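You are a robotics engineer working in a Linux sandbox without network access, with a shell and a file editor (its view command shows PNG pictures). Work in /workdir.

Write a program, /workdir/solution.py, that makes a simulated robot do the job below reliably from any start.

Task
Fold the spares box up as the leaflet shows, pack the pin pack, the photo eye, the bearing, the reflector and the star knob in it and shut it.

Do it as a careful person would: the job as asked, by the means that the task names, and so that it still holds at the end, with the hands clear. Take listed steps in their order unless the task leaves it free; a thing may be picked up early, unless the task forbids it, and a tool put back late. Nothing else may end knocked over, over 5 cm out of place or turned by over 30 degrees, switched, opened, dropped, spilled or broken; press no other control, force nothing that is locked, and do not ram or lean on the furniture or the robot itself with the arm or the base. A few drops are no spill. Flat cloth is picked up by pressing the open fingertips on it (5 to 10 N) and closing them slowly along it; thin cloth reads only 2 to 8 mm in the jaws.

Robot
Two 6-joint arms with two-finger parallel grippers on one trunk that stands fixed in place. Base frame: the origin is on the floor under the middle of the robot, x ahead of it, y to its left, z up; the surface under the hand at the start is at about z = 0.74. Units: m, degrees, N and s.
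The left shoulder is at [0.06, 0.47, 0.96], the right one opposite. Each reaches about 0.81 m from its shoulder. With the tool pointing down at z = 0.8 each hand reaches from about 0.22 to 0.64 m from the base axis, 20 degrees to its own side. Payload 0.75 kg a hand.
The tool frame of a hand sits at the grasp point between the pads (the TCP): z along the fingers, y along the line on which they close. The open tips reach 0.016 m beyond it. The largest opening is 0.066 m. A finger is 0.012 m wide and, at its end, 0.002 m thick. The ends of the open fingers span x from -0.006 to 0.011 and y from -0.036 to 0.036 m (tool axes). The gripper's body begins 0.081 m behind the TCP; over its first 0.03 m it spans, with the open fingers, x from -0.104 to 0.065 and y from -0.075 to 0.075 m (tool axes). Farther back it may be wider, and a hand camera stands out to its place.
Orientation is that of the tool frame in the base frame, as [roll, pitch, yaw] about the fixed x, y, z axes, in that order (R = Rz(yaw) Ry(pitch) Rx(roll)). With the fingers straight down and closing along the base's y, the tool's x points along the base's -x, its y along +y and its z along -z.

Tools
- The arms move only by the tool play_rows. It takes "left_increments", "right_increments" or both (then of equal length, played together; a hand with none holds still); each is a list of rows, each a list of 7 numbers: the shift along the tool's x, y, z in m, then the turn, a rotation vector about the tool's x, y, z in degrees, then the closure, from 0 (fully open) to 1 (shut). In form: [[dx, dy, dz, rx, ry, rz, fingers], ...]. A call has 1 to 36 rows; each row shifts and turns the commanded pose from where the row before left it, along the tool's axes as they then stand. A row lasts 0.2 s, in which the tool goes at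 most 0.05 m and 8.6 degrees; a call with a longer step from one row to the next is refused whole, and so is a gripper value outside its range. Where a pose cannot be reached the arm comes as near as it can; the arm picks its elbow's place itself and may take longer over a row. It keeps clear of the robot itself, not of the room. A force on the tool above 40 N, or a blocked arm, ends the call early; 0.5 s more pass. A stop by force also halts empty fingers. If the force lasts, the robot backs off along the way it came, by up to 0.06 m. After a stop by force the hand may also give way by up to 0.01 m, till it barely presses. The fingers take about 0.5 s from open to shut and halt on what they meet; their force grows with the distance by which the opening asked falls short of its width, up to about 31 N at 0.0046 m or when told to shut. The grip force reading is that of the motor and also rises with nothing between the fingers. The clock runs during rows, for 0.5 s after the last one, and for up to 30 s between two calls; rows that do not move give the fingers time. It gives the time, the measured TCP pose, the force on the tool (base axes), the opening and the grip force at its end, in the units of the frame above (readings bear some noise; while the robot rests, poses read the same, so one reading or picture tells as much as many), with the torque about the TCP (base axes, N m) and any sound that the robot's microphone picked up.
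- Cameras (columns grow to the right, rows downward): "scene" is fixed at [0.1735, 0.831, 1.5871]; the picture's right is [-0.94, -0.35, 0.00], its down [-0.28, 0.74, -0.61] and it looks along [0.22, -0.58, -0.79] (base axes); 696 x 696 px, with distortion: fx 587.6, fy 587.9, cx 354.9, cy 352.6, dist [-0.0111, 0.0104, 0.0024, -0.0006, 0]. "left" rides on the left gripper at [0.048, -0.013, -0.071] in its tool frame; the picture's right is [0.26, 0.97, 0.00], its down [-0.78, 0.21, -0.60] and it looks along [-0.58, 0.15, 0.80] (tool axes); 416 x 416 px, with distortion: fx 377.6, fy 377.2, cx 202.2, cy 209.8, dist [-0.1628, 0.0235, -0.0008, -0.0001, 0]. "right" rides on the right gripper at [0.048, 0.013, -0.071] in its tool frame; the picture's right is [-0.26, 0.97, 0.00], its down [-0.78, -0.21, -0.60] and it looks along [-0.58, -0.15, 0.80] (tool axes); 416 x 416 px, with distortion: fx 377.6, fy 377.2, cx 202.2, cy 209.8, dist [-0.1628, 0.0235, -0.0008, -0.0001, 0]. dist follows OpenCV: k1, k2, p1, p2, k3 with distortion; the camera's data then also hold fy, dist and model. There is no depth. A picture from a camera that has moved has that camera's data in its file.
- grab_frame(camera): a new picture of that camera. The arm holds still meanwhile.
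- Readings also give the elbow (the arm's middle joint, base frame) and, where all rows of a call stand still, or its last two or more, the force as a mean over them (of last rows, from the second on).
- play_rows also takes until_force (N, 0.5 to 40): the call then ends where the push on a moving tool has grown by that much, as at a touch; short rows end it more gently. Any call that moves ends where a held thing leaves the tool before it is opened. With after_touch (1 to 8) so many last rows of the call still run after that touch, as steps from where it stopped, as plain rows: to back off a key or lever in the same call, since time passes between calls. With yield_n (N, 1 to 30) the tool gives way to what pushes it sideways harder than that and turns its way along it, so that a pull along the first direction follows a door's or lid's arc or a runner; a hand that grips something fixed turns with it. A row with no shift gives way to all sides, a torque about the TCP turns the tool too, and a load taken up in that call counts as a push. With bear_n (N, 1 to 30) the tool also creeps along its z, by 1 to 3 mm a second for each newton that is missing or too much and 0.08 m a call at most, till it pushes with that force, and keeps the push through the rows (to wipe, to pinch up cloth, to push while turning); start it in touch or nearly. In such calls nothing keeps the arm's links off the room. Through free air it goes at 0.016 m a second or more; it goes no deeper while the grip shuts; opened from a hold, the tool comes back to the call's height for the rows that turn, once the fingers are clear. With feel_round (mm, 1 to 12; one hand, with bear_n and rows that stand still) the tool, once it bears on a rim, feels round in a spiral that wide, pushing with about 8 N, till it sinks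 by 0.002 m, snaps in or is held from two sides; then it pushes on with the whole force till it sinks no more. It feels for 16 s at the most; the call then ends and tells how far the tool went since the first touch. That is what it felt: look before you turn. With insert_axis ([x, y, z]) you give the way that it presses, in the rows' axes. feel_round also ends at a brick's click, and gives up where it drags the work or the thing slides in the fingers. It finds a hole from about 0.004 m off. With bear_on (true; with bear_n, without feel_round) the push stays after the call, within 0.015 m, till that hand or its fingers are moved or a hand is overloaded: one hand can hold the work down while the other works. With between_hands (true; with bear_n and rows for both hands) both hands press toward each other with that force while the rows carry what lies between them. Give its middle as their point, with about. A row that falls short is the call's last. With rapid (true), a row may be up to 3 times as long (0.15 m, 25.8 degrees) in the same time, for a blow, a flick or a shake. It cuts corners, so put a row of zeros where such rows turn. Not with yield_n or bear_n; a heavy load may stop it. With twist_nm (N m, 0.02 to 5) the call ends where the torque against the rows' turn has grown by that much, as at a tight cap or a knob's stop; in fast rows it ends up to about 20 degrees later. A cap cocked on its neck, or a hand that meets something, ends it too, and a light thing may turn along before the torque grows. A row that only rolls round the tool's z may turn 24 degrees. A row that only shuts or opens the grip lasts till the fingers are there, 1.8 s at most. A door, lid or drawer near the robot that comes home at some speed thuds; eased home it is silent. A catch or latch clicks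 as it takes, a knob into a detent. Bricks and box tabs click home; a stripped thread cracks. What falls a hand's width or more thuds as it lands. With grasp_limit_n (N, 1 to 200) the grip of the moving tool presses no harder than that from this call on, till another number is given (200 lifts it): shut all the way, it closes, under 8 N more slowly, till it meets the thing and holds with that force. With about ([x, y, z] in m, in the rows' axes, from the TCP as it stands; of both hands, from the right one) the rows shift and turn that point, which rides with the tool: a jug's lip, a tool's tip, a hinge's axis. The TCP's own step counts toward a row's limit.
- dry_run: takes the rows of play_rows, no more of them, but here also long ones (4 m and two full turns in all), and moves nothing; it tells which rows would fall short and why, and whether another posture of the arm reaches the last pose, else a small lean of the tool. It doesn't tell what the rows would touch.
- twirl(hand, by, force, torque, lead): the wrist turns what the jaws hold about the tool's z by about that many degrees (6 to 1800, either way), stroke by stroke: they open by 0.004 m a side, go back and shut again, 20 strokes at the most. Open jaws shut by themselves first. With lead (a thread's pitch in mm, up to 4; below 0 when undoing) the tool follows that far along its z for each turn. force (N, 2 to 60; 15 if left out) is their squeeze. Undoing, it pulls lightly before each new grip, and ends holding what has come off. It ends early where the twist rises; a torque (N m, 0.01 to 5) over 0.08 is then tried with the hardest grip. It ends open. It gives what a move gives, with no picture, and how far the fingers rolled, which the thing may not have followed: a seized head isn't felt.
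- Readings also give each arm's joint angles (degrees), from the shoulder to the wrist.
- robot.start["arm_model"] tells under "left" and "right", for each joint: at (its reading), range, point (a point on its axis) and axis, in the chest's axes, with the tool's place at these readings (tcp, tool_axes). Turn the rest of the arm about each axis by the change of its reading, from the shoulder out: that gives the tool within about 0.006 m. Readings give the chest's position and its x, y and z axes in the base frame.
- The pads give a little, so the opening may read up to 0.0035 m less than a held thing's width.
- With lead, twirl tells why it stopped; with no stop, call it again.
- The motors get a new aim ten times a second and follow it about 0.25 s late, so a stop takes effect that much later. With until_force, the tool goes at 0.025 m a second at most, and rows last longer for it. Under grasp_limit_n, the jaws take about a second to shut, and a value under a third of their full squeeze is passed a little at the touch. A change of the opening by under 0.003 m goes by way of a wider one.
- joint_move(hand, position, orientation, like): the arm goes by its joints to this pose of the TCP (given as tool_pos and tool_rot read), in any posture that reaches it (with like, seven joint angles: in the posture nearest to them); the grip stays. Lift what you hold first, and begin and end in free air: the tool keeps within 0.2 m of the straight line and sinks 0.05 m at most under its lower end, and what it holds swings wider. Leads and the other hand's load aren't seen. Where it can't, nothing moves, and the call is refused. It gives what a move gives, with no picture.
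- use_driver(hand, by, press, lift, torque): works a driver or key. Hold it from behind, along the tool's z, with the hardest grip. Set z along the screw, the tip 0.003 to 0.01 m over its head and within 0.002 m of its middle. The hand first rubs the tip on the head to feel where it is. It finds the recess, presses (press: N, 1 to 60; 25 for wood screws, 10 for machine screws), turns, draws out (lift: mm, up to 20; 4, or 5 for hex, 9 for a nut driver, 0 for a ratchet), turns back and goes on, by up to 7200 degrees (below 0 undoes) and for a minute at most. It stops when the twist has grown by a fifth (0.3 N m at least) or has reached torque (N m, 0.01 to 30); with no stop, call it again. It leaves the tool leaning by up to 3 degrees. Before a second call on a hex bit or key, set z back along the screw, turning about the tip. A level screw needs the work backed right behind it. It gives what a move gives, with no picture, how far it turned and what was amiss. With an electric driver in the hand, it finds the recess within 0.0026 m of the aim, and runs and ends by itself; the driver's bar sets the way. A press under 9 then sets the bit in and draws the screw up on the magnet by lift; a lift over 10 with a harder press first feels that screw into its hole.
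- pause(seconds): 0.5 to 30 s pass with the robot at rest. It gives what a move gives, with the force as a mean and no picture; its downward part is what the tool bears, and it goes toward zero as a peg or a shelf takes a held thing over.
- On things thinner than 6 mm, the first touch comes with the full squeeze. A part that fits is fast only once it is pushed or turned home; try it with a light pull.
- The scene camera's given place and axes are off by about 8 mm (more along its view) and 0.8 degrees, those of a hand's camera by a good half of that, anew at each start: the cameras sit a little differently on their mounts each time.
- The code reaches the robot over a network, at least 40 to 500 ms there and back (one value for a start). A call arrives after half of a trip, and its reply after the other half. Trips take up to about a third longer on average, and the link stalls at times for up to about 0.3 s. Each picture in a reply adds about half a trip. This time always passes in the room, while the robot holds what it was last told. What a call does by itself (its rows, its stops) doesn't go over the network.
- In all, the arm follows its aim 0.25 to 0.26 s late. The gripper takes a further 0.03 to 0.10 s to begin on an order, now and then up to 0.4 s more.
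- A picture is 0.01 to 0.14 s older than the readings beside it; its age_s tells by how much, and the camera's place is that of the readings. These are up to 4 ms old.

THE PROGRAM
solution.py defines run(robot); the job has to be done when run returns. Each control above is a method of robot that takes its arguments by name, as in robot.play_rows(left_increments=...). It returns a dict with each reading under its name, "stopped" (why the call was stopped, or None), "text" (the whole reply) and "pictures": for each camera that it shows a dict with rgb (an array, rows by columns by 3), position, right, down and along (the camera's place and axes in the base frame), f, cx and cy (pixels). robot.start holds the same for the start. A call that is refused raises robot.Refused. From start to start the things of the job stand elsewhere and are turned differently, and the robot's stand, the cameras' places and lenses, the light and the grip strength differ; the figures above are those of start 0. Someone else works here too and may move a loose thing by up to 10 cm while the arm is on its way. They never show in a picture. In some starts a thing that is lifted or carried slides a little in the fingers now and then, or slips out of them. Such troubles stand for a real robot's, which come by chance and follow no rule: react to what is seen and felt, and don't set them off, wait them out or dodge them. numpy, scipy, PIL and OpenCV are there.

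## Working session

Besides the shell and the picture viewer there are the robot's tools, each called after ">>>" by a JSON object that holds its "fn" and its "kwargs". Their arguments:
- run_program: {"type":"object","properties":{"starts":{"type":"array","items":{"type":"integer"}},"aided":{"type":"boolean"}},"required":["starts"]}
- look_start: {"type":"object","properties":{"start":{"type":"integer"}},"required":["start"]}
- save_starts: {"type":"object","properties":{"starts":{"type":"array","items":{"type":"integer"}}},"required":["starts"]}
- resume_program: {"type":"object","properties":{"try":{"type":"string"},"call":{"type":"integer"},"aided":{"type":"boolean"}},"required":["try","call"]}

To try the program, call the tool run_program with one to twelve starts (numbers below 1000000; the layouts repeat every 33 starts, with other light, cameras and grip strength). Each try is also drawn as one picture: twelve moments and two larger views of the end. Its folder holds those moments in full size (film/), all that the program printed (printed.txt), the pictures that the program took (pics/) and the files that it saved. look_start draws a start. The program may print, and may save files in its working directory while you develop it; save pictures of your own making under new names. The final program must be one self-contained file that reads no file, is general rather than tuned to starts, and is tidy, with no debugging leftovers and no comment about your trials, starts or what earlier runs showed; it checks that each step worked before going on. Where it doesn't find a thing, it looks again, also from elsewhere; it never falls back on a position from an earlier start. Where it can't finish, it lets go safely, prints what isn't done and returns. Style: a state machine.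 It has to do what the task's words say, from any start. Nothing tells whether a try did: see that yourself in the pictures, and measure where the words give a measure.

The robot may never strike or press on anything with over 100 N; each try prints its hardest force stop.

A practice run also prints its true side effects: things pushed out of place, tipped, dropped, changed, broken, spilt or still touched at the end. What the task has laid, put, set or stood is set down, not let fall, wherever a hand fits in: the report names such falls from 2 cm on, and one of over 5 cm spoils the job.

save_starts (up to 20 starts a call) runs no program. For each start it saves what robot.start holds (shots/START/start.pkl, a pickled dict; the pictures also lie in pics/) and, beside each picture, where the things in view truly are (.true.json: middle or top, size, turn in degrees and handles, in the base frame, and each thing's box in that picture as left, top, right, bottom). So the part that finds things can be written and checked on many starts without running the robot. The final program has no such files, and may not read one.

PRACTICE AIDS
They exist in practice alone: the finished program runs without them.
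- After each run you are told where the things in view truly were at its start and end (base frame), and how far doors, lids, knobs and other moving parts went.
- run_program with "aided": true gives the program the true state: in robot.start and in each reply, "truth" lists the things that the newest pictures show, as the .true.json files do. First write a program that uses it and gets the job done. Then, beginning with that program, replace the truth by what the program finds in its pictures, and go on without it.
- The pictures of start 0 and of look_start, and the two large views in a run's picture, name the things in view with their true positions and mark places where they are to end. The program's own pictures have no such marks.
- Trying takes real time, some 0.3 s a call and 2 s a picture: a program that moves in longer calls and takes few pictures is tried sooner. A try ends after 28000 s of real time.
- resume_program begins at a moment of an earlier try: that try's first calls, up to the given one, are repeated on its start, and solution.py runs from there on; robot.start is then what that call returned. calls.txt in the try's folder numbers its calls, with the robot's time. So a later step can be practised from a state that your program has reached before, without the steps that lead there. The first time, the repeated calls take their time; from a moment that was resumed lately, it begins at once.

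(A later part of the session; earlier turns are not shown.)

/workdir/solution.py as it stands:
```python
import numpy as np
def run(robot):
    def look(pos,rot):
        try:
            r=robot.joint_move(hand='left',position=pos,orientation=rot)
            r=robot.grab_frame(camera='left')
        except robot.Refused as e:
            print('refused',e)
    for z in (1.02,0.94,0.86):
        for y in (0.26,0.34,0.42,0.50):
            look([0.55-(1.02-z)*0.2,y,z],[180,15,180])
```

View /workdir/tmp/a.png

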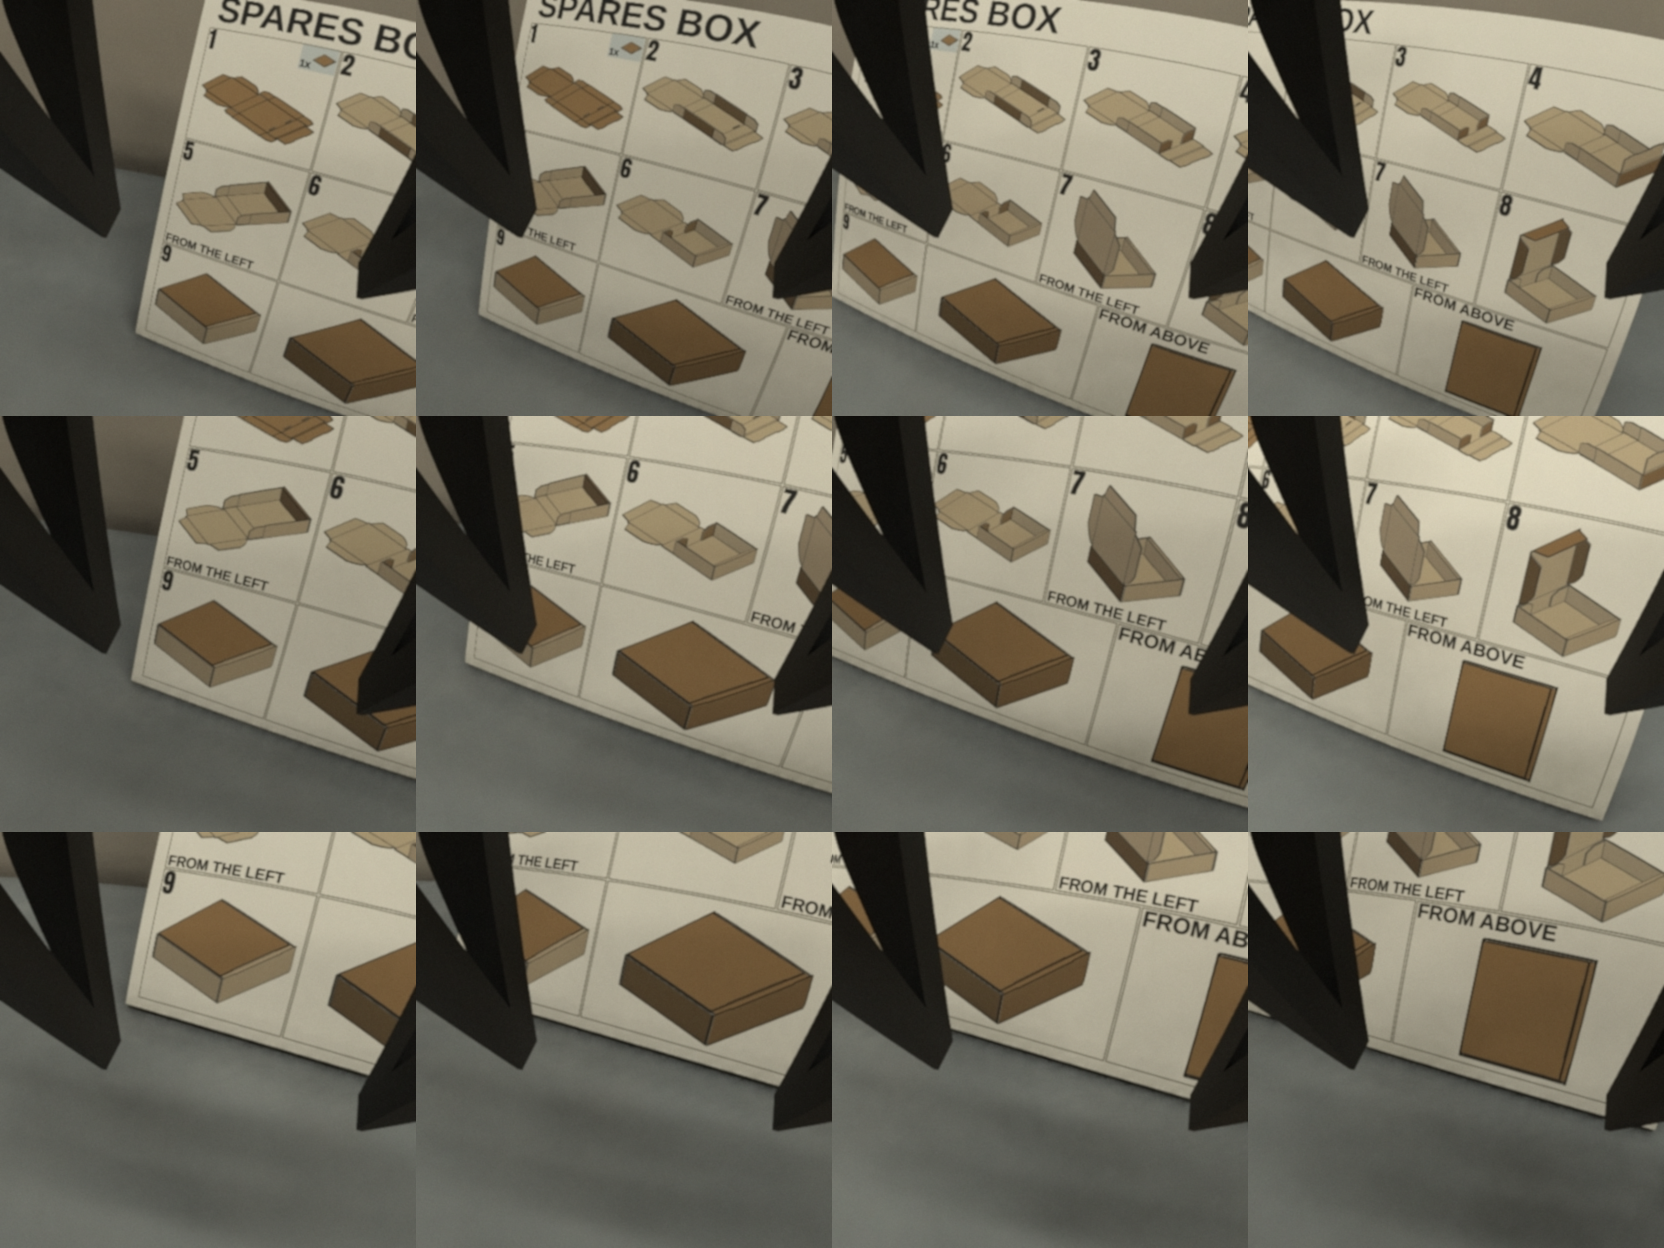

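```bash
cd /workdir; cat > tmp/geo.py <<'E'
import json,pickle,os,collections
import numpy as np
acc=collections.defaultdict(list)
for s in range(40):
    T={}
    for c in ['scene','left','right']:
        d=json.load(open(f'shots/{s}/pics/000_{c}.true.json'))
        T.update({t['name']:t for t in d['things']})
    b=T['spares box']; c=np.array(b['centre']); a=np.radians(b['yaw'])
    R=np.array([[np.cos(a),-np.sin(a),0],[np.sin(a),np.cos(a),0],[0,0,1]])
    for n,t in T.items():
        if n.startswith('spares box ') :
            if 'pivot' in t:
                acc[n].append(np.r_[R.T@(np.array(t['centre'])-c),R.T@(np.array(t['pivot'])-c),R.T@np.array(t['axis'])/1000, R.T@(np.array(t['handles'][0])-c) if 'handles' in t else [0,0,0],np.array(t['shut_open'])/1000])
            else: acc[n].append(np.r_[R.T@(np.array(t['top'])-c),t['size']])
    if 'leaflet' in T: print(s,T['leaflet'])
np.set_printoptions(precision=1,suppress=True,linewidth=200)
for n,v in sorted(acc.items()): print(f'{n[11:]:18s}',len(v),np.mean(v,0)*1000)
E
python3 tmp/geo.py
cat > tmp/rect.py <<'E'
import json,pickle,cv2,numpy as np
from PIL import Image
def proj(p,P):
    R=np.array([p['right'],p['down'],p['along']]); q=(P-np.array(p['position']))@R.T
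    x,y=q[...,0]/q[...,2],q[...,1]/q[...,2]; k1,k2,p1,p2,k3=p['dist']; r2=x*x+y*y; f=1+k1*r2+k2*r2*r2+k3*r2**3
    return np.stack([p['f']*(x*f+2*p1*x*y+p2*(r2+2*x*x))+p['cx'],p['fy']*(y*f+p1*(r2+2*y*y)+2*p2*x*y)+p['cy']],-1)
ims=[]
for s in (13,14,16,22):
    st=pickle.load(open(f'shots/{s}/start.pkl','rb')); p=st['pictures']['scene']
    b=[t for t in json.load(open(f'shots/{s}/pics/000_scene.true.json'))['things'] if t['name']=='spares box'][0]
    a=np.radians(b['yaw']); R=np.array([[np.cos(a),-np.sin(a),0],[np.sin(a),np.cos(a),0],[0,0,1]])
    X,Y=np.meshgrid(np.arange(-160,160,.66),np.arange(340,-210,-.66))
    P=np.stack([X,Y,X*0+2],-1)/1000@R.T+b['centre']
    uv=proj(p,P).astype(np.float32)
    ims.append(cv2.remap(p['rgb'],uv[...,0],uv[...,1],cv2.INTER_CUBIC))
Image.fromarray(np.hstack(ims)).save('tmp/a.png')
E
python3 tmp/rect.py
```

```text
12 {'name': 'leaflet', 'centre': [0.706, 0.372, 0.873], 'size': [0.42, 0.193, 0.265], 'yaw': -98.0, 'tilt': 0, 'foot_top_z': [0.74, 1.005], 'box': [396, 286, 429, 332]}
back wall          38 [  0.  101.6   0.    0.2  79.1   0.    1.   -0.    0.    0.    0.    0.   90.    0. ]
front wall         39 [  -0.2 -101.9    0.    -0.2  -79.1    0.    -1.     0.     0.     0.     0.     0.    90.     0. ]
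inner wall         33 [  -0.1 -153.3    0.    -0.2 -131.     0.    -1.     0.     0.    -0.2 -167.3    0.    90.     0. ]
inside             40 [  0.1   1.7   2.  146.  121. ]
left back ear      30 [-108.7  101.1    0.  -109.6   75.9    0.     1.    -0.     0.   -99.5  120.3    0.    90.     0. ]
left front ear     35 [-109.1 -104.1    0.  -109.9  -75.6    0.    -1.     0.     0.   -99.9 -126.3    0.    90.     0. ]
left lid wing      6 [ -99.   201.2    0.   -81.8  198.5    0.     0.     1.     0.  -110.7  211.4    0.    90.     0. ]
left side          37 [-109.1    0.1    0.   -86.5    0.2    0.     0.     1.     0.     0.     0.     0.    90.     0. ]
lid                5 [  0.6 198.2   0.    0.6 123.9   0.    1.   -0.    0.    0.    0.    0.   90.    0. ]
right back ear     16 [109.1 100.8   0.  109.7  75.5   0.    1.   -0.    0.  104.8 120.    0.   90.    0. ]
right front ear    31 [ 108.7 -104.5    0.   109.6  -75.9    0.    -1.     0.     0.   104.5 -126.7    0.    90.     0. ]
right lid wing     2 [ 99.5 200.3   0.   82.8 197.8   0.   -0.   -1.    0.  111.9 210.7   0.   90.    0. ]
right side         37 [109.2  -0.2   0.   86.5  -0.2   0.   -0.   -1.    0.    0.    0.    0.   90.    0. ]
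wall top           36 [  -0.2 -127.7    0.    -0.  -124.1    0.    -1.     0.     0.     0.     0.     0.    90.     0. ]
```

View /workdir/tmp/a.png

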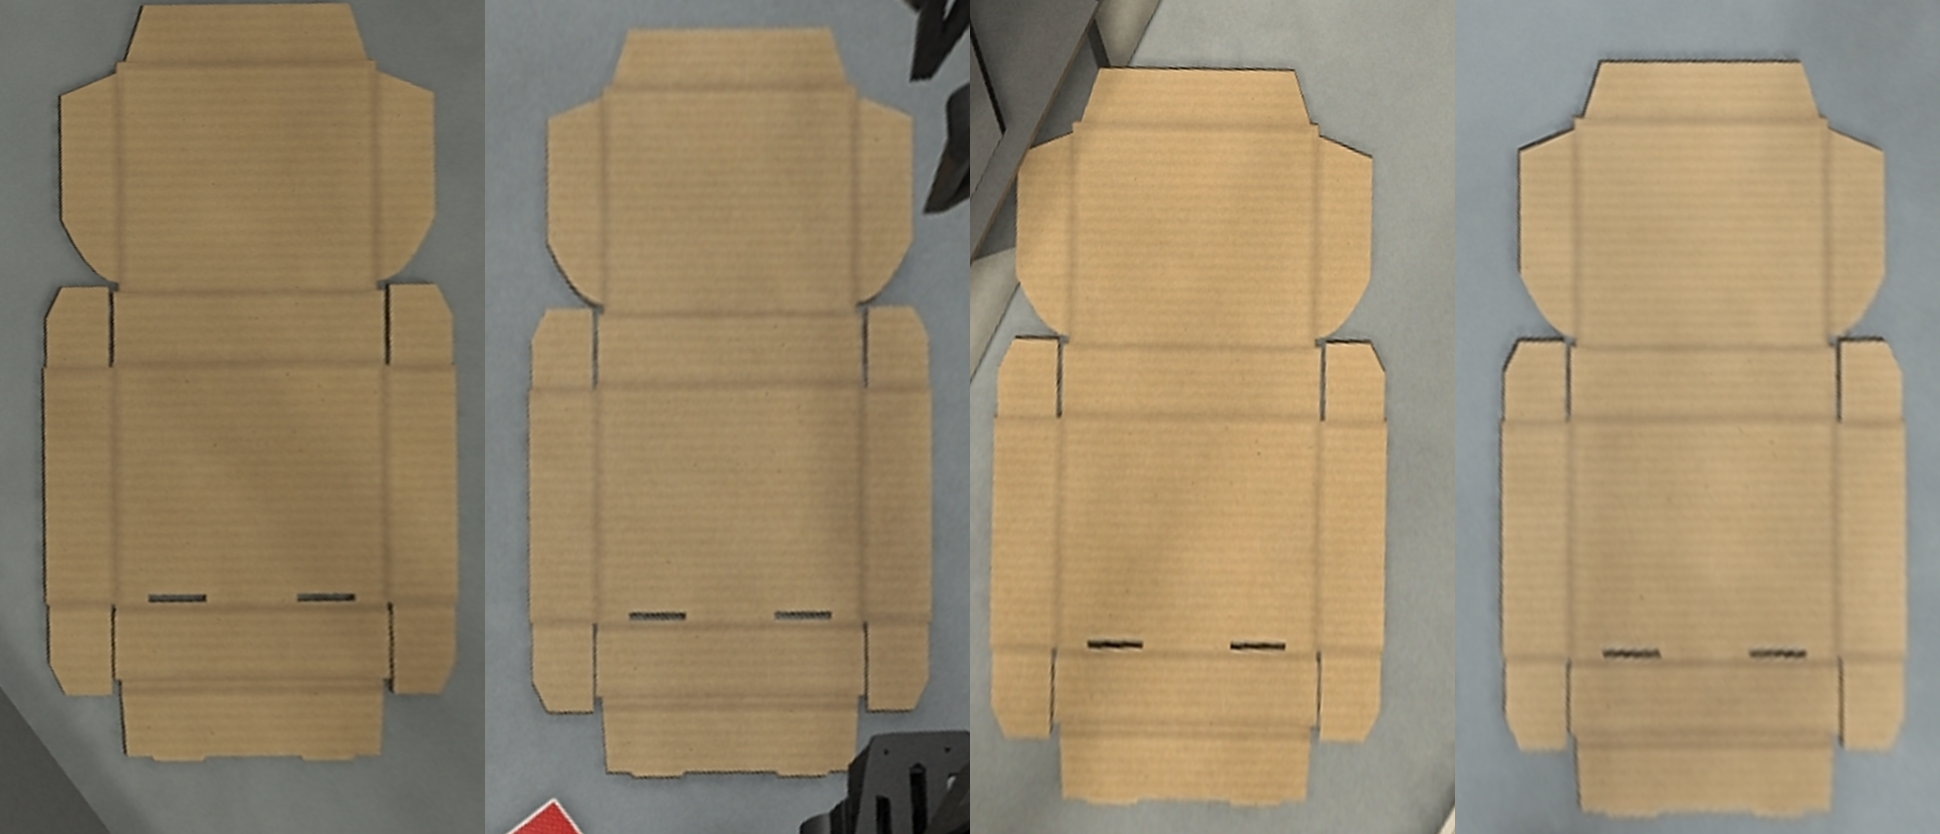

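```bash
cd /workdir; pip list 2>/dev/null | head -40; which gcc g++ cc clang ffmpeg; free -g | head -2; python3 - <<'E'
from PIL import Image
a=Image.open('shots/15/pics/000_scene.png').crop((130,20,430,320)).resize((750,750),Image.LANCZOS)
b=Image.open('shots/12/pics/000_scene.png').crop((190,0,430,240)).resize((750,750),Image.LANCZOS)
im=Image.new('RGB',(1500,750)); im.paste(a,(0,0)); im.paste(b,(750,0))
im=im.point(lambda v:int(255*(v/255)**0.55)); im.save('tmp/a.png')
E
```

```text
               total        used        free      shared  buff/cache   available
Mem:               3           0           3           0           0           3which: no gcc in (/usr/local/sbin:/usr/local/bin:/usr/sbin:/usr/bin:/sbin:/bin)
which: no g++ in (/usr/local/sbin:/usr/local/bin:/usr/sbin:/usr/bin:/sbin:/bin)
which: no cc in (/usr/local/sbin:/usr/local/bin:/usr/sbin:/usr/bin:/sbin:/bin)
which: no clang in (/usr/local/sbin:/usr/local/bin:/usr/sbin:/usr/bin:/sbin:/bin)
which: no ffmpeg in (/usr/local/sbin:/usr/local/bin:/usr/sbin:/usr/bin:/sbin:/bin)
```

View /workdir/tmp/a.png

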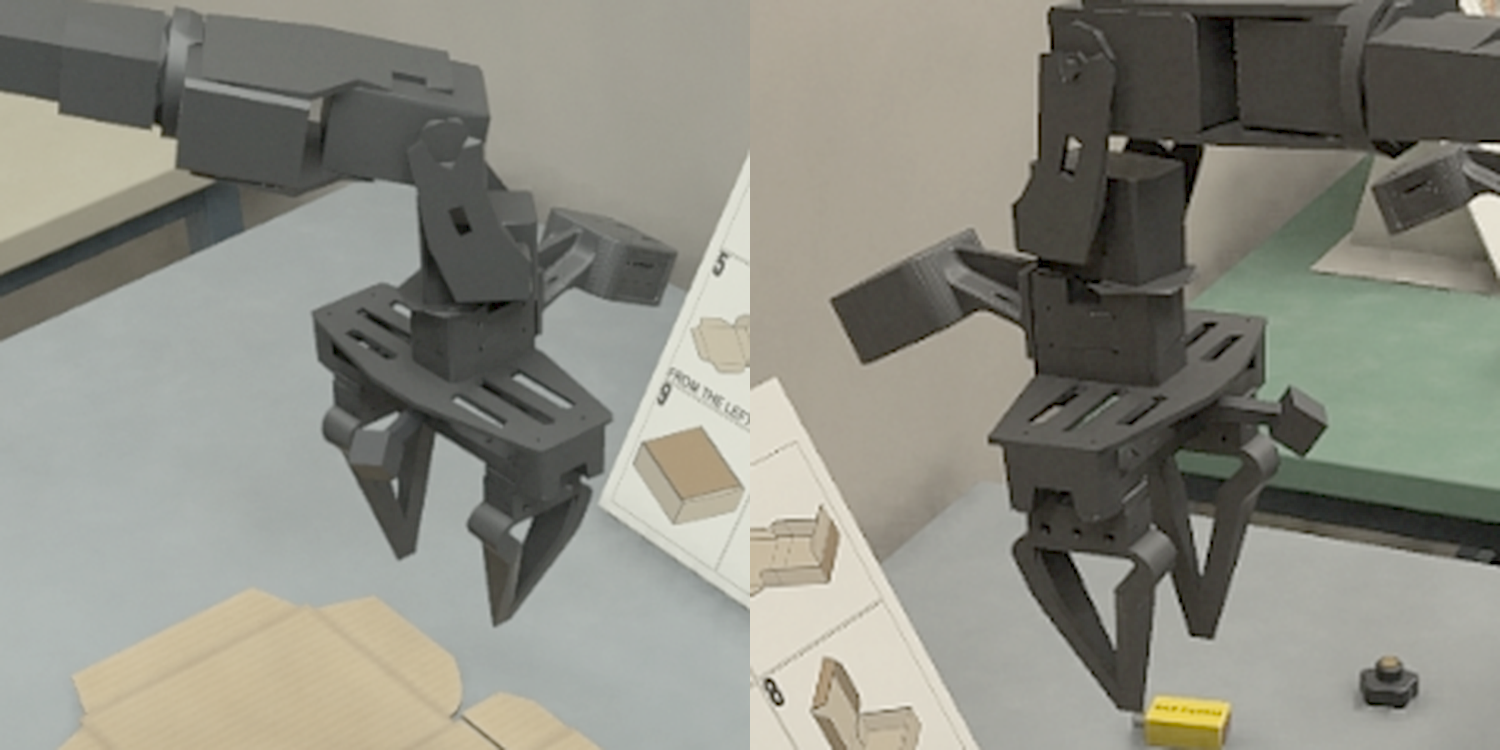

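```bash
cd /workdir; cat > tmp/templ.py <<'E'
import json,pickle,cv2,numpy as np
from PIL import Image, ImageDraw
exec(open('tmp/rect.py').read().split('ims=[]')[0])
res=0.5
X,Y=np.meshgrid(np.arange(-160,160,res),np.arange(350,-210,-res))
def rect(s,H=np.eye(3)):
    st=pickle.load(open(f'shots/{s}/start.pkl','rb')); p=st['pictures']['scene']
    b=[t for t in json.load(open(f'shots/{s}/pics/000_scene.true.json'))['things'] if t['name']=='spares box'][0]
    a=np.radians(b['yaw']); R=np.array([[np.cos(a),-np.sin(a),0],[np.sin(a),np.cos(a),0],[0,0,1]])
    P=np.stack([X,Y,X*0+2],-1)/1000@R.T+b['centre']
    uv=proj(p,P).astype(np.float32)
    return cv2.remap(p['rgb'],uv[...,0],uv[...,1],cv2.INTER_CUBIC)
def tan(im):
    f=im.astype(np.float32)+5; return (f[...,0]-f[...,2])/(f[...,0]+f[...,2])
def norm(t):
    lo,hi=np.percentile(t,15),np.median(t[600:800,220:420]); return np.clip((t-lo)/(hi-lo),0,1).astype(np.float32)
ref=norm(tan(rect(14)))
out=[];Hs=[]
for s in range(40):
    im=rect(s); t=norm(tan(im)); H=np.eye(3,dtype=np.float32)
    try:
        for sg in (16,6,2):
            cc,H=cv2.findTransformECC(cv2.GaussianBlur(ref,(0,0),sg),cv2.GaussianBlur(t,(0,0),sg),H,cv2.MOTION_HOMOGRAPHY,(3,30,1e-5),None,1)
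    except Exception as e: continue
    print(s,round(cc,3),end='; ')
    if cc>0.965:
        w=cv2.warpPerspective(im,H,(im.shape[1],im.shape[0]),flags=cv2.INTER_CUBIC|cv2.WARP_INVERSE_MAP).astype(np.float32)
        w*=np.array([190,150,100])/np.median(w[600:800,220:420].reshape(-1,3),0); out.append(w);Hs.append(H)
m=np.median(out,0).clip(0,255).astype(np.uint8)
# mean homography -> unbiased frame
g=np.array([[x,y] for x in (50,320,590) for y in (50,400,700,1050)],np.float32)
mean=np.mean([cv2.perspectiveTransform(g[None],H)[0] for H in Hs],0)
Hm,_=cv2.findHomography(g,mean)
m=cv2.warpPerspective(m,Hm,(m.shape[1],m.shape[0]),flags=cv2.INTER_CUBIC)
np.save('tmp/templ.npy',m); print(len(out))
E
python3 tmp/templ.py; cat > tmp/t2.py <<'E'
import numpy as np,cv2
from PIL import Image, ImageDraw
m=np.load('tmp/templ.npy').astype(np.float32)
g=m.mean(2)
# creases
row=g[580:820].mean(0); 
def mn(v,a,b): 
    v=cv2.GaussianBlur(v[None],(0,0),2)[0]; i=a+np.argmin(v[a:b]); return i
print('side creases',mn(row,130,165)*.5-160,mn(row,475,510)*.5-160)
row=g[220:400].mean(0); print('wing creases',mn(row,135,175)*.5-160,mn(row,465,505)*.5-160)
col=g[:,290:350].mean(1)
print([350-mn(col,int((350-y-6)*2),int((350-y+6)*2))*.5 for y in (272,124,79,-79,-127)])
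m=(m+m[:,::-1][:,np.r_[-1,0:639]])/2 if 0 else m
im=Image.fromarray(m.astype(np.uint8)).resize((640*2,1120*2),Image.BICUBIC)
d=ImageDraw.Draw(im,'RGBA')
for x in range(-160,160,10): d.line([((x+160)*4+1,0),((x+160)*4+1,2240)],fill=(0,0,255,70 if x%50 else 160)); 
for y in range(-210,350,10): d.line([(0,(350-y)*4+1),(1280,(350-y)*4+1)],fill=(0,0,255,70 if y%50 else 160)); d.text((2,(350-y)*4),str(y),fill='white')
a=im.crop((0,100,700,1160));b=im.crop((0,1160,700,2220))
o=Image.new('RGB',(1400,1060));o.paste(a,(0,0));o.paste(b,(700,0));o.save('tmp/a.png')
E
python3 tmp/t2.py
```

```text
0 0.924; 1 0.954; 2 0.969; 3 0.989; 4 0.991; 5 0.875; 6 0.942; 7 0.986; 8 0.974; 9 0.982; 10 0.906; 11 0.973; 12 0.864; 13 0.988; 14 1.0; 15 0.974; 16 0.987; 17 0.817; 18 0.982; 19 0.98; 20 0.97; 21 0.993; 22 0.993; 23 0.986; 24 0.988; 25 0.961; 26 0.983; 27 0.987; 28 0.984; 29 0.992; 30 0.974; 31 0.987; 32 0.993; 33 0.982; 34 0.914; 35 0.961; 36 0.985; 37 0.987; 38 0.983; 39 0.901; 29
side creases -85.5 87.5
wing creases -80.5 83.5
[np.float64(272.0), np.float64(124.0), np.float64(78.5), np.float64(-80.0), np.float64(-125.0)]
```

View /workdir/tmp/a.png

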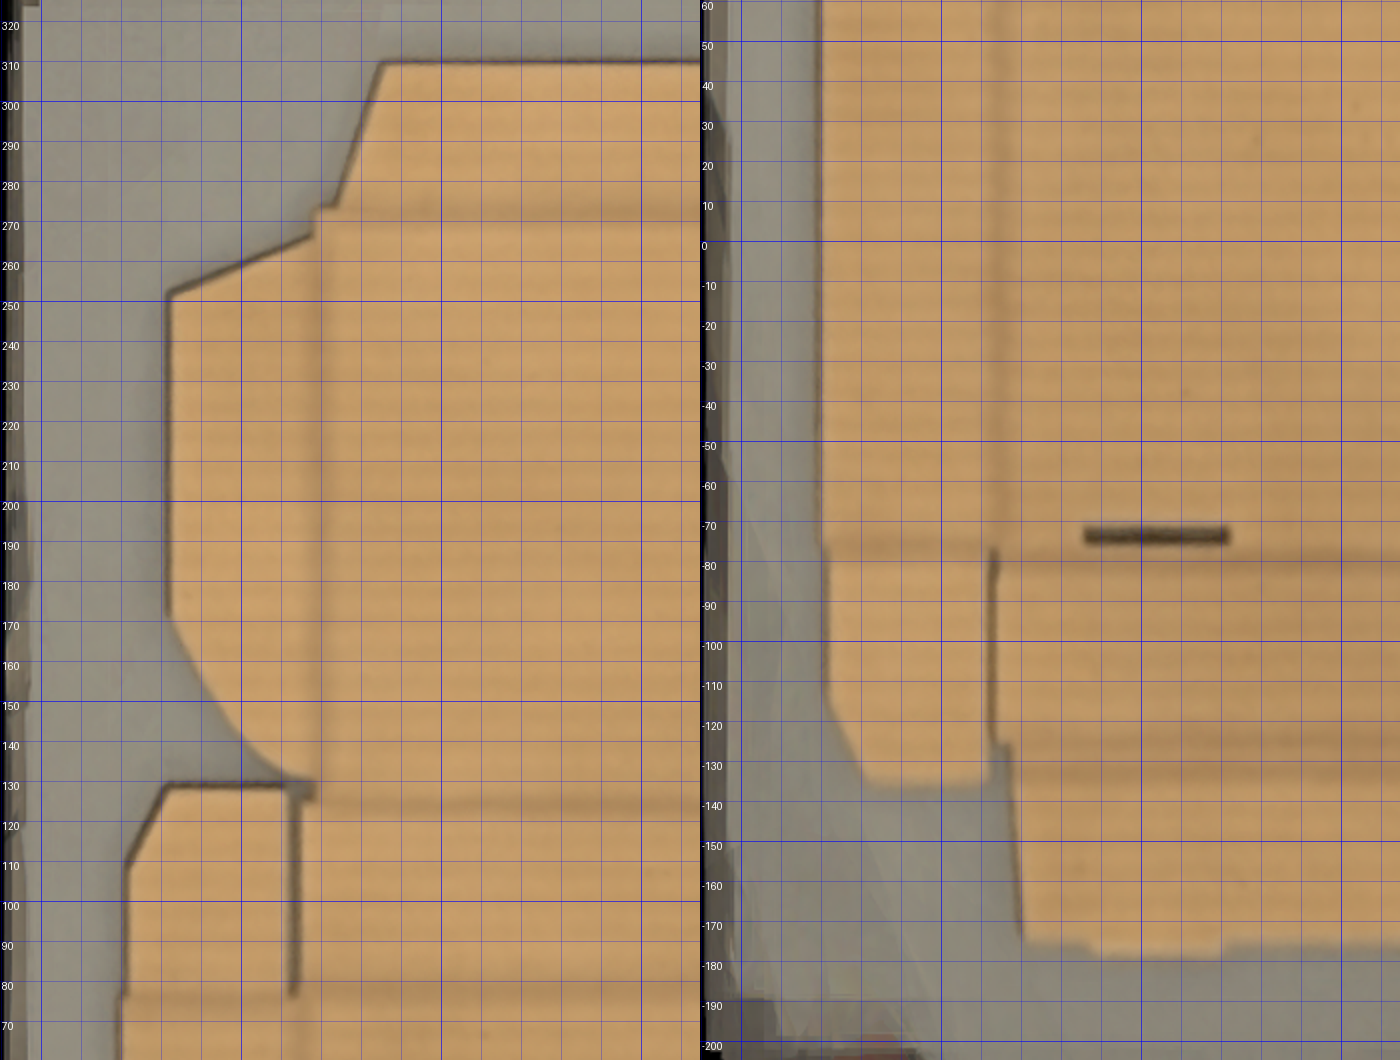

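```bash
cd /workdir; mkdir -p dev; cat > dev/base.py <<'E'
import numpy as np, cv2, pickle
from scipy.spatial.transform import Rotation as Rot
np.set_printoptions(precision=4,suppress=True,linewidth=200)
TABLE=0.74
def rotv(v): return Rot.from_rotvec(np.asarray(v,float),degrees=True).as_matrix()
def logr(R): return Rot.from_matrix(R).as_rotvec(degrees=True)
def rz(a): return rotv([0,0,a])
def unit(v): v=np.asarray(v,float); return v/np.linalg.norm(v)
def heading(a): return np.array([np.cos(np.radians(a)),np.sin(np.radians(a)),0.])
DOWN=np.diag([-1.,1,-1])
def tool_rot(yaw,lean=0,towards=0):
    """tool down, turned by yaw; the tip then swings by lean degrees towards the given heading"""
    return rotv(-lean*heading(towards+90))@rz(yaw)@DOWN
class Rig:
    def __init__(s,robot):
        s.robot=robot; s.last=robot.start; s.log=[]
        s.cmd={h:s.pose(h) for h in ('left','right')}
        s.grip={h:float(np.clip(1-s.last[h+'_opening']/0.066,0,1)) for h in s.cmd}
    def pose(s,h): return np.array(s.last[h+'_tool_pos']),Rot.from_euler('xyz',s.last[h+'_tool_rot'],degrees=True).as_matrix()
    def force(s,h): return np.array(s.last.get(h+'_mean force') or s.last[h+'_contact_force'])
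    def jm(s,h,p,R,**kw):
        s.last=s.robot.joint_move(hand=h,position=[float(v) for v in p],orientation=[float(v) for v in Rot.from_matrix(R).as_euler('xyz',degrees=True)],**kw)
        s.cmd[h]=(np.array(p,float),R)
    def rows(s,h,pts,step,turn):
        p,R=s.cmd[h]; g=s.grip[h]; out=[]
        for w in pts:
            p1=p if w[0] is None else np.array(w[0],float); R1=R if len(w)<2 or w[1] is None else w[1]; g1=g if len(w)<3 or w[2] is None else w[2]
            v=logr(R.T@R1); n=int(max(1,np.ceil(np.linalg.norm(p1-p)/step-1e-6),np.ceil(np.linalg.norm(v)/turn-1e-6)))
            for i in range(1,n+1): out.append((p+(p1-p)*i/n,R@rotv(v*i/n),g+(g1-g)*i/n))
            p,R,g=p1,R1,g1
        return out
    def go(s,left=None,right=None,step=0.03,turn=8,**kw):
        tr={h:s.rows(h,w,step,turn) for h,w in (('left',left),('right',right)) if w is not None}
        n=max(len(t) for t in tr.values())
        for t in tr.values(): t+=[t[-1]]*(n-len(t))
        for k in range(0,n,36):
            a={}
            for h,t in tr.items():
                p,R=s.cmd[h]; rows=[]
                for p1,R1,g in t[k:k+36]:
                    rows.append([float(x) for x in (*(R.T@(p1-p)),*logr(R.T@R1),np.clip(g,0,1))]); p,R=p1,R1
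                a[h+'_increments']=rows; s.cmd[h]=(p,R); s.grip[h]=g
            s.last=s.robot.play_rows(**a,**kw)
            if s.last['stopped']:
                print('STOP',s.last['stopped']); break
        return s.last
    def say(s,tag,hs=('left','right')):
        for h in hs:
            p,R=s.pose(h)
            print(f"{tag} t={s.last['time']} {h[0]} p={p*1000} err={np.round((p-s.cmd[h][0])*1000,1)} rerr={np.round(logr(R@s.cmd[h][1].T),1)} F={np.round(s.force(h),1)} o={s.last[h+'_opening']} q={s.last[h+'_joint angles']}")
    def grab(s,cam,tag=''):
        r=s.robot.grab_frame(camera=cam); p=r['pictures'][cam]
        s.truth={t['name']:t for t in r.get('truth',[])}
        s.log.append(dict(tag=tag,cam=cam,pic=p,last={k:v for k,v in s.last.items() if k not in('pictures','text','truth')},truth=s.truth))
        return p
    def tell(s,tag=''):
        s.grab('scene',tag); b=s.truth.get('spares box',{})
        print(tag,'BOX',b.get('centre'),b.get('yaw'),b.get('tilt'),{n[11:]:t['now'] for n,t in s.truth.items() if abs(t.get('now',0))>0.5})
    def save(s): pickle.dump(s.log,open('log.pkl','wb'))
def run(robot):
    g=Rig(robot)
    try: main(g)
    finally: g.save()
E
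cat > dev/e1.py <<'E'
def main(g):
    T={t['name']:t for t in g.robot.start['truth']}; b=T['spares box']; c=np.array(b['centre']); yaw=b['yaw']
    B=lambda x,y,z: np.r_[c[:2],TABLE]+rz(yaw)@np.array([x,y,z])/1000
    g.jm('right',[0.3,-0.3,0.95],DOWN)
    for i,(p,R) in enumerate([(B(-60,0,200),tool_rot(0)),(B(0,0,150),tool_rot(0,-25,0)),(B(0,0,150),tool_rot(-60,-20,-60)),(B(0,0,150),tool_rot(-120,-10,-120)),(B(0,0,150),tool_rot(60,-25,60)),(B(0,0,120),tool_rot(-60,30,-60)),(B(0,60,80),tool_rot(-60))]):
        try: g.jm('left',p,R)
        except g.robot.Refused as e: print(e); continue
        g.say('view',['left']); g.grab('left','view')
    for gr in (0.25,0.5,0.75,1,0):
        g.go(left=[(None,None,gr)]*3); g.say('grip',['left']); g.grab('left','grip')
    R=tool_rot(-60)
    for z in (50,40,35,30,25,20,15,10,5,0,-5):
        g.go(left=[(B(0,20,z),R),(None,),(None,)]); g.say(f'z{z}',['left'])
    g.grab('left','pressed'); g.tell('pressed')
    g.go(left=[(B(0,20,5),R),(None,),(None,)]); g.say('eased',['left'])
    g.go(left=[(B(0,70,5),R),(None,),(None,)],step=0.01); g.say('drag',['left']); g.tell('dragged'); g.grab('left','dragged')
    g.go(left=[(B(0,70,5),tool_rot(-30)),(None,),(None,)],turn=4); g.say('turn',['left']); g.tell('turned'); g.grab('left','turned')
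    g.go(left=[(B(0,70,60),),(None,),(None,)]); g.say('up',['left'])
    g.go(left=[(B(0,70,-20),)],until_force=5); print(g.last['text']); g.cmd['left']=g.pose('left')
    g.go(left=[(None,),(None,)]); g.say('after',['left'])
    g.go(left=[(g.cmd['left'][0]+[0,0,0.05],),(None,),(None,)]); g.say('up',['left'])
E
cat > mk <<'E'
#!/bin/bash
cd /workdir/dev; cat "$@" > ../solution.py; python3 -m py_compile ../solution.py
E
chmod +x mk; ./mk base.py e1.py
```

```text
(no output)
```

>>> {"fn": "run_program", "kwargs": {"starts": [23], "aided": true}}

```text
start 23: the program ran to its end; ended at 44 s after 47 calls; force stops 0; side effects: none; picture: runs/006_start23/film.png
truly, at the start (base frame, m): spares box middle [0.423, 0.061, 0.741], turned -30.0 degrees; pin pack middle [0.469, -0.227, 0.751], turned 130.0 degrees; spares box inside top [0.424, 0.062, 0.743], turned -30.0 degrees; photo eye middle [0.317, -0.235, 0.75], turned 49.0 degrees; bearing middle [0.641, -0.274, 0.748], turned -65.0 degrees; reflector middle [0.327, -0.158, 0.748], turned -165.0 degrees; star knob middle [0.569, -0.169, 0.752], turned 61.0 degrees; spares box left side middle [0.328, 0.114, 0.741], turned to 0.0 degrees (shut 90.0, open 0.0); spares box left front ear middle [0.277, 0.024, 0.741], turned to -0.0 degrees (shut 90.0, open 0.0); spares box front wall middle [0.373, -0.028, 0.741], turned to -0.0 degrees (shut 90.0, open 0.0); spares box wall top middle [0.36, -0.051, 0.741], turned to -0.0 degrees (shut 90.0, open 0.0); spares box left back ear middle [0.378, 0.202, 0.741], turned to 0.0 degrees (shut 90.0, open 0.0); spares box inner wall middle [0.347, -0.073, 0.741], turned to 0.0 degrees (shut 90.0, open 0.0); spares box back wall middle [0.473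, 0.149, 0.741], turned to -0.0 degrees (shut 90.0, open 0.0); spares box right side middle [0.518, 0.007, 0.741], turned to 0.0 degrees (shut 90.0, open 0.0); spares box right front ear middle [0.466, -0.084, 0.741], turned to -0.0 degrees (shut 90.0, open 0.0)
truly, at the end (base frame, m): spares box middle [0.448, 0.074, 0.741], turned -29.0 degrees; pin pack middle [0.469, -0.227, 0.751], turned 130.0 degrees; spares box inside top [0.449, 0.075, 0.743], turned -29.0 degrees; photo eye middle [0.317, -0.235, 0.75], turned 49.0 degrees; bearing middle [0.641, -0.274, 0.748], turned -65.0 degrees; reflector middle [0.327, -0.158, 0.748], turned -165.0 degrees; star knob middle [0.569, -0.169, 0.752], turned 61.0 degrees; spares box back wall middle [0.497, 0.163, 0.742], turned to 0.0 degrees (shut 90.0, open 0.0); spares box left side middle [0.352, 0.127, 0.742], turned to 0.3 degrees (shut 90.0, open 0.0); spares box left back ear middle [0.401, 0.215, 0.742], turned to 0.3 degrees (shut 90.0, open 0.0); spares box right side middle [0.543, 0.021, 0.742], turned to 0.1 degrees (shut 90.0, open 0.0); spares box right back ear middle [0.592, 0.109, 0.742], turned to 0.4 degrees (shut 90.0, open 0.0); spares box front wall middle [0.398, -0.015, 0.742], turned to 0.0 degrees (shut 90.0, open 0.0); spares box lid middle [0.544, 0.247, 0.742], turned to -0.0 degrees (shut 90.0, open 0.0); spares box wall top middle [0.386, -0.038, 0.742], turned to 0.0 degrees (shut 90.0, open 0.0); spares box left front ear middle [0.302, 0.035, 0.742], turned to 0.3 degrees (shut 90.0, open 0.0)
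truly, parts that move: spares box left side turns from 90 (shut) to 0 (open) degrees: 0 at the start, 0 to 0.3 on the way, 0.3 at the end; spares box left front ear turns from 90 (shut) to 0 (open) degrees: -0 at the start, -0 to 0.3 on the way, 0.3 at the end; spares box front wall turns from 90 (shut) to 0 (open) degrees: -0 at the start, -0 to 0.2 on the way, 0 at the end; spares box wall top turns from 90 (shut) to 0 (open) degrees: -0 at the start, -0 to -0 on the way, 0 at the end; spares box left back ear turns from 90 (shut) to 0 (open) degrees: 0 at the start, 0 to 0.3 on the way, 0.3 at the end; spares box inner wall turns from 90 (shut) to 0 (open) degrees: 0 at the start, 0 to 0 on the way, 0 at the end; spares box back wall turns from 90 (shut) to 0 (open) degrees: -0 at the start, -0 to 0.1 on the way, 0 at the end; spares box right side turns from 90 (shut) to 0 (open) degrees: 0 at the start, 0 to 0.1 on the way, 0.1 at the end
 q=[46.3, 52.1, 0.0, 64.9, 0.2, 62.9, -14.2]
z0 t=31.0 l p=[435.2  76.8 761. ] err=[ 2.2 -1.5 21. ] rerr=[-0.6 -0.2 -0.3] F=[-11.6  13.3  30. ] o=0.0659 q=[46.3, 52.4, 0.0, 64.5, 0.3, 62.7, -14.2]
z-5 t=32.1 l p=[436.2  75.5 761.2] err=[ 3.2 -2.8 26.2] rerr=[-0.9 -0.5 -0.3] F=[-13.   15.1  33.7] o=0.0659 q=[46.3, 52.4, 0.0, 64.4, 0.3, 62.3, -14.2]
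pressed BOX [0.428, 0.054, 0.741] -29.0 0 {}
eased t=33.5 l p=[436.2  75.4 761.2] err=[ 3.2 -2.9 16.2] rerr=[-0.9 -0.4 -0.3] F=[-3.5  4.4 24.7] o=0.0657 q=[46.3, 52.4, 0.0, 64.4, 0.3, 62.3, -14.2]
drag t=35.5 l p=[444.7  92.2 761. ] err=[-13.3 -29.4  16. ] rerr=[-2.5 -0.8 -1.7] F=[  1.1 -11.1  17.7] o=0.0659 q=[44.0, 50.3, 0.0, 68.8, 1.5, 58.7, -18.5]
dragged BOX [0.436, 0.071, 0.741] -30.0 0 {}
turn t=38.2 l p=[448.7 105.  760.4] err=[ -9.3 -16.6  15.4] rerr=[-1.1 -0.1 -2.2] F=[-7.8  2.9 24.2] o=0.0659 q=[42.9, 50.1, 0.0, 69.1, 0.9, 59.9, 10.2]
turned BOX [0.448, 0.069, 0.741] -29.0 0 {}
up t=39.8 l p=[452.1 127.5 776.5] err=[ -5.9   5.9 -23.5] rerr=[ 1.5  1.8 -0.2] F=[ 6.2 -5.9 -4.5] o=0.0657 q=[41.1, 48.2, 0.0, 69.5, 0.0, 64.7, 10.8]
STOP stopped in row 2 (left hand): the force on the tool changed by as much as was asked; the commanded pose now lies on the row's line, as far along as the tool got
time: 42.1
left_tool_pos: [0.4564, 0.1239, 0.7611]
left_tool_rot: [179.9, -0.5, 149.8]
left_contact_force: [-4.4, 3.2, 1.1]
left_wrist_torque: [-0.13, -0.08, 0.0]
left_opening: 0.0657
left_finger_force: 0.0
left_joint angles: [41.1, 49.6, 0.0, 70.0, 0.1, 61.0, 10.8]
left_elbow: [0.2609, 0.2941, 1.109]
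right_tool_pos: [0.2979, -0.3011, 0.9441]
right_tool_rot: [-179.3, -0.8, -179.9]
right_contact_force: [1.6, 1.5, 0.9]
right_wrist_torque: [-0.01, 0.1, -0.1]
right_opening: 0.0659
right_finger_force: 0.1
right_joint angles: [35.5, -7.3, 0.0, 121.1, -0.1, 67.2, 35.4]
right_elbow: [0.0771, -0.458, 1.2651]
left joints allow a turn about the tool's z of: [180.0, -160.0]
chest position: [-0.0001, 0.0, 0.9601]
chest axes: [[1.0, 0.0, 0.0], [0.0, 1.0, 0.0], [0.0, 0.0, 1.0]]
stopped in row 2 (left hand): the force on the tool changed by as much as was asked; the commanded pose now lies on the row's line, as far along as the tool got
after t=43.1 l p=[456.3 123.9 761.1] err=[-0.1  0.   0. ] rerr=[ 0.1  0.1 -0. ] F=[-3.8  3.2  0.8] o=0.0657 q=[41.1, 49.6, 0.0, 69.9, 0.1, 61.0, 10.8]
up t=44.5 l p=[453.  127.2 800.9] err=[ -3.4   3.3 -10.2] rerr=[ 0.9  1.1 -0. ] F=[ 1.2 -1.1 -4.6] o=0.0657 q=[41.1, 45.7, 0.0, 69.2, 0.1, 67.1, 10.8]
```

```bash
cd /workdir; ls runs/006_start23; head -32 runs/006_start23/printed.txt | cut -c1-190; cat > tmp/mont.py <<'E'
import pickle,sys,numpy as np
from PIL import Image, ImageDraw
def mont(ims,labels,cols=4,size=416,out='/workdir/tmp/a.png'):
    rows=(len(ims)+cols-1)//cols
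    o=Image.new('RGB',(size*min(cols,len(ims)),size*rows))
    for i,(a,l) in enumerate(zip(ims,labels)):
        a=Image.fromarray(a).resize((size,size),Image.LANCZOS); ImageDraw.Draw(a).text((4,4),l,fill=(255,255,0),font_size=15); o.paste(a,(size*(i%cols),size*(i//cols)))
    o.save(out)
if __name__=='__main__':
    L=pickle.load(open(sys.argv[1]+'/log.pkl','rb')); cams=sys.argv[2].split(','); cols=int(sys.argv[3]) if len(sys.argv)>3 else 4
    size=int(sys.argv[4]) if len(sys.argv)>4 else 400
    S=[(i,e) for i,e in enumerate(L) if e['cam'] in cams or str(i) in cams]
    if len(sys.argv)>5:
        x,y,w=map(int,sys.argv[5].split(','))
        cut=lambda e: e['pic']['rgb'][y:y+w,x:x+w] if e['cam']=='scene' else e['pic']['rgb']
    else: cut=lambda e: e['pic']['rgb']
    mont([cut(e) for i,e in S],[f"{i} {e['cam'][0]} {e['tag']}" for i,e in S],cols,size)
E
python3 tmp/mont.py runs/006_start23 left 5 330
```

```text
calls.txt
film
film.png
log.pkl
pics
printed.txt
solution.py
view t=2.2 l p=[369.8  91.8 936.2] err=[-1.2  0.8 -3.8] rerr=[ 0.4  0.4 -0. ] F=[-0.4 -0.1  3.4] o=0.0659 q=[50.7, 28.8, 0.0, 72.4, 0.1, 79.4, 50.6]
it found no way there; nothing moved
it found no way there; nothing moved
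view t=4.7 l p=[421.8  66.3 880.4] err=[-1.2  5.3 -9.6] rerr=[1.  0.8 0.6] F=[-6.   8.7  0.8] o=0.0659 q=[51.5, 47.6, 0.0, 50.4, -9.3, 87.1, -67.2]
view t=7.6 l p=[418.3  62.7 868.1] err=[ -4.7   1.7 -21.9] rerr=[ 1.8  1.5 -0.7] F=[11.8 -9.4 -2.3] o=0.0659 q=[40.0, 42.0, 0.0, 66.1, 25.6, 71.8, 91.6]
view t=9.9 l p=[421.2  66.1 840.5] err=[ -1.8   5.1 -19.5] rerr=[1.6 2.  0.5] F=[ 8.1 -7.3 -3.8] o=0.0659 q=[45.6, 30.8, 0.0, 93.6, 14.5, 29.7, -24.7]
view t=11.6 l p=[447.2 115.  811.2] err=[-5.8  2.  -8.8] rerr=[ 0.7  1.1 -0.3] F=[-8.9  7.9  1.2] o=0.0659 q=[42.5, 45.0, 0.0, 68.3, 0.2, 67.9, -17.9]
grip t=13.0 l p=[447.5 115.  811.2] err=[-5.5  2.  -8.8] rerr=[ 0.8  1.  -0.3] F=[-6.5  5.6  1.8] o=0.05 q=[42.5, 45.1, 0.0, 68.2, 0.2, 68.0, -17.9]
grip t=14.5 l p=[447.7 115.  811.2] err=[-5.3  2.  -8.8] rerr=[ 0.8  1.  -0.2] F=[-6.1  5.2  1.7] o=0.0331 q=[42.4, 45.1, 0.0, 68.2, 0.1, 68.0, -17.9]
grip t=15.9 l p=[447.8 114.8 811. ] err=[-5.2  1.8 -9. ] rerr=[ 0.7  1.  -0.2] F=[-3.5  2.6  1.4] o=0.016 q=[42.4, 45.1, 0.0, 68.2, 0.1, 67.9, -17.9]
grip t=17.4 l p=[448.3 114.4 810.8] err=[-4.7  1.4 -9.2] rerr=[ 0.6  0.8 -0.2] F=[-1.3  0.6  1.2] o=0.0 q=[42.4, 45.1, 0.0, 68.2, 0.1, 67.7, -17.9]
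grip t=19.0 l p=[447.6 115.4 811. ] err=[-5.4  2.4 -9. ] rerr=[ 0.8  1.2 -0.2] F=[-5.4  4.4  1.5] o=0.0657 q=[42.4, 45.2, 0.0, 68.1, 0.1, 68.1, -17.9]
z50 t=20.5 l p=[428.9  83.6 783.6] err=[-4.1  5.3 -6.4] rerr=[ 1.   1.1 -0.4] F=[-8.   8.1  2.3] o=0.0657 q=[46.3, 49.6, 0.0, 65.1, 0.1, 66.8, -14.2]
z40 t=21.6 l p=[430.7  81.8 774.9] err=[-2.3  3.5 -5.1] rerr=[ 0.6  0.8 -0.4] F=[-1.6  1.6  2.8] o=0.0657 q=[46.3, 50.6, 0.0, 65.1, 0.1, 65.3, -14.2]
z35 t=22.8 l p=[430.6  81.6 770.4] err=[-2.4  3.3 -4.6] rerr=[ 0.5  0.7 -0.4] F=[-0.8  1.3  3.3] o=0.0657 q=[46.3, 51.1, 0.0, 65.1, 0.1, 64.8, -14.2]
z30 t=24.0 l p=[430.6  81.8 764.6] err=[-2.4  3.5 -5.4] rerr=[ 0.5  0.7 -0.4] F=[-0.7  0.8  3.3] o=0.0657 q=[46.3, 51.7, 0.0, 65.1, 0.1, 64.1, -14.2]
z25 t=25.1 l p=[430.8  81.7 761.1] err=[-2.2  3.4 -3.9] rerr=[ 0.6  0.8 -0.3] F=[-4.2  4.9  6.5] o=0.0657 q=[46.3, 52.0, 0.0, 65.1, 0.1, 63.8, -14.2]
z20 t=26.3 l p=[431.2  81.3 761. ] err=[-1.8  3.   1. ] rerr=[ 0.5  0.6 -0.3] F=[-4.7  5.2 11.9] o=0.0657 q=[46.3, 52.0, 0.0, 65.1, 0.1, 63.7, -14.2]
z15 t=27.5 l p=[431.7  80.7 761. ] err=[-1.3  2.4  6. ] rerr=[ 0.3  0.5 -0.3] F=[-7.3  8.2 17. ] o=0.0657 q=[46.3, 52.0, 0.0, 65.1, 0.1, 63.4, -14.2]
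z10 t=28.6 l p=[432.4  79.8 761. ] err=[-0.6  1.5 11. ] rerr=[ 0.1  0.3 -0.3] F=[-8.4  9.8 22.2] o=0.0657 q=[46.3, 52.1, 0.0, 65.1, 0.2, 63.2, -14.2]
z5 t=29.8 l p=[433.6  78.5 761. ] err=[ 0.6  0.2 16. ] rerr=[-0.3  0.1 -0.3] F=[-10.4  11.7  26.2] o=0.0657 q=[46.3, 52.1, 0.0, 64.9, 0.2, 62.9, -14.2]
z0 t=31.0 l p=[435.2  76.8 761. ] err=[ 2.2 -1.5 21. ] rerr=[-0.6 -0.2 -0.3] F=[-11.6  13.3  30. ] o=0.0659 q=[46.3, 52.4, 0.0, 64.5, 0.3, 62.7, -14.2]
z-5 t=32.1 l p=[436.2  75.5 761.2] err=[ 3.2 -2.8 26.2] rerr=[-0.9 -0.5 -0.3] F=[-13.   15.1  33.7] o=0.0659 q=[46.3, 52.4, 0.0, 64.4, 0.3, 62.3, -14.2]
pressed BOX [0.428, 0.054, 0.741] -29.0 0 {}
eased t=33.5 l p=[436.2  75.4 761.2] err=[ 3.2 -2.9 16.2] rerr=[-0.9 -0.4 -0.3] F=[-3.5  4.4 24.7] o=0.0657 q=[46.3, 52.4, 0.0, 64.4, 0.3, 62.3, -14.2]
drag t=35.5 l p=[444.7  92.2 761. ] err=[-13.3 -29.4  16. ] rerr=[-2.5 -0.8 -1.7] F=[  1.1 -11.1  17.7] o=0.0659 q=[44.0, 50.3, 0.0, 68.8, 1.5, 58.7, -18.5]
dragged BOX [0.436, 0.071, 0.741] -30.0 0 {}
turn t=38.2 l p=[448.7 105.  760.4] err=[ -9.3 -16.6  15.4] rerr=[-1.1 -0.1 -2.2] F=[-7.8  2.9 24.2] o=0.0659 q=[42.9, 50.1, 0.0, 69.1, 0.9, 59.9, 10.2]
turned BOX [0.448, 0.069, 0.741] -29.0 0 {}
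up t=39.8 l p=[452.1 127.5 776.5] err=[ -5.9   5.9 -23.5] rerr=[ 1.5  1.8 -0.2] F=[ 6.2 -5.9 -4.5] o=0.0657 q=[41.1, 48.2, 0.0, 69.5, 0.0, 64.7, 10.8]
STOP stopped in row 2 (left hand): the force on the tool changed by as much as was asked; the commanded pose now lies on the row's line, as far along as the tool got
time: 42.1
```

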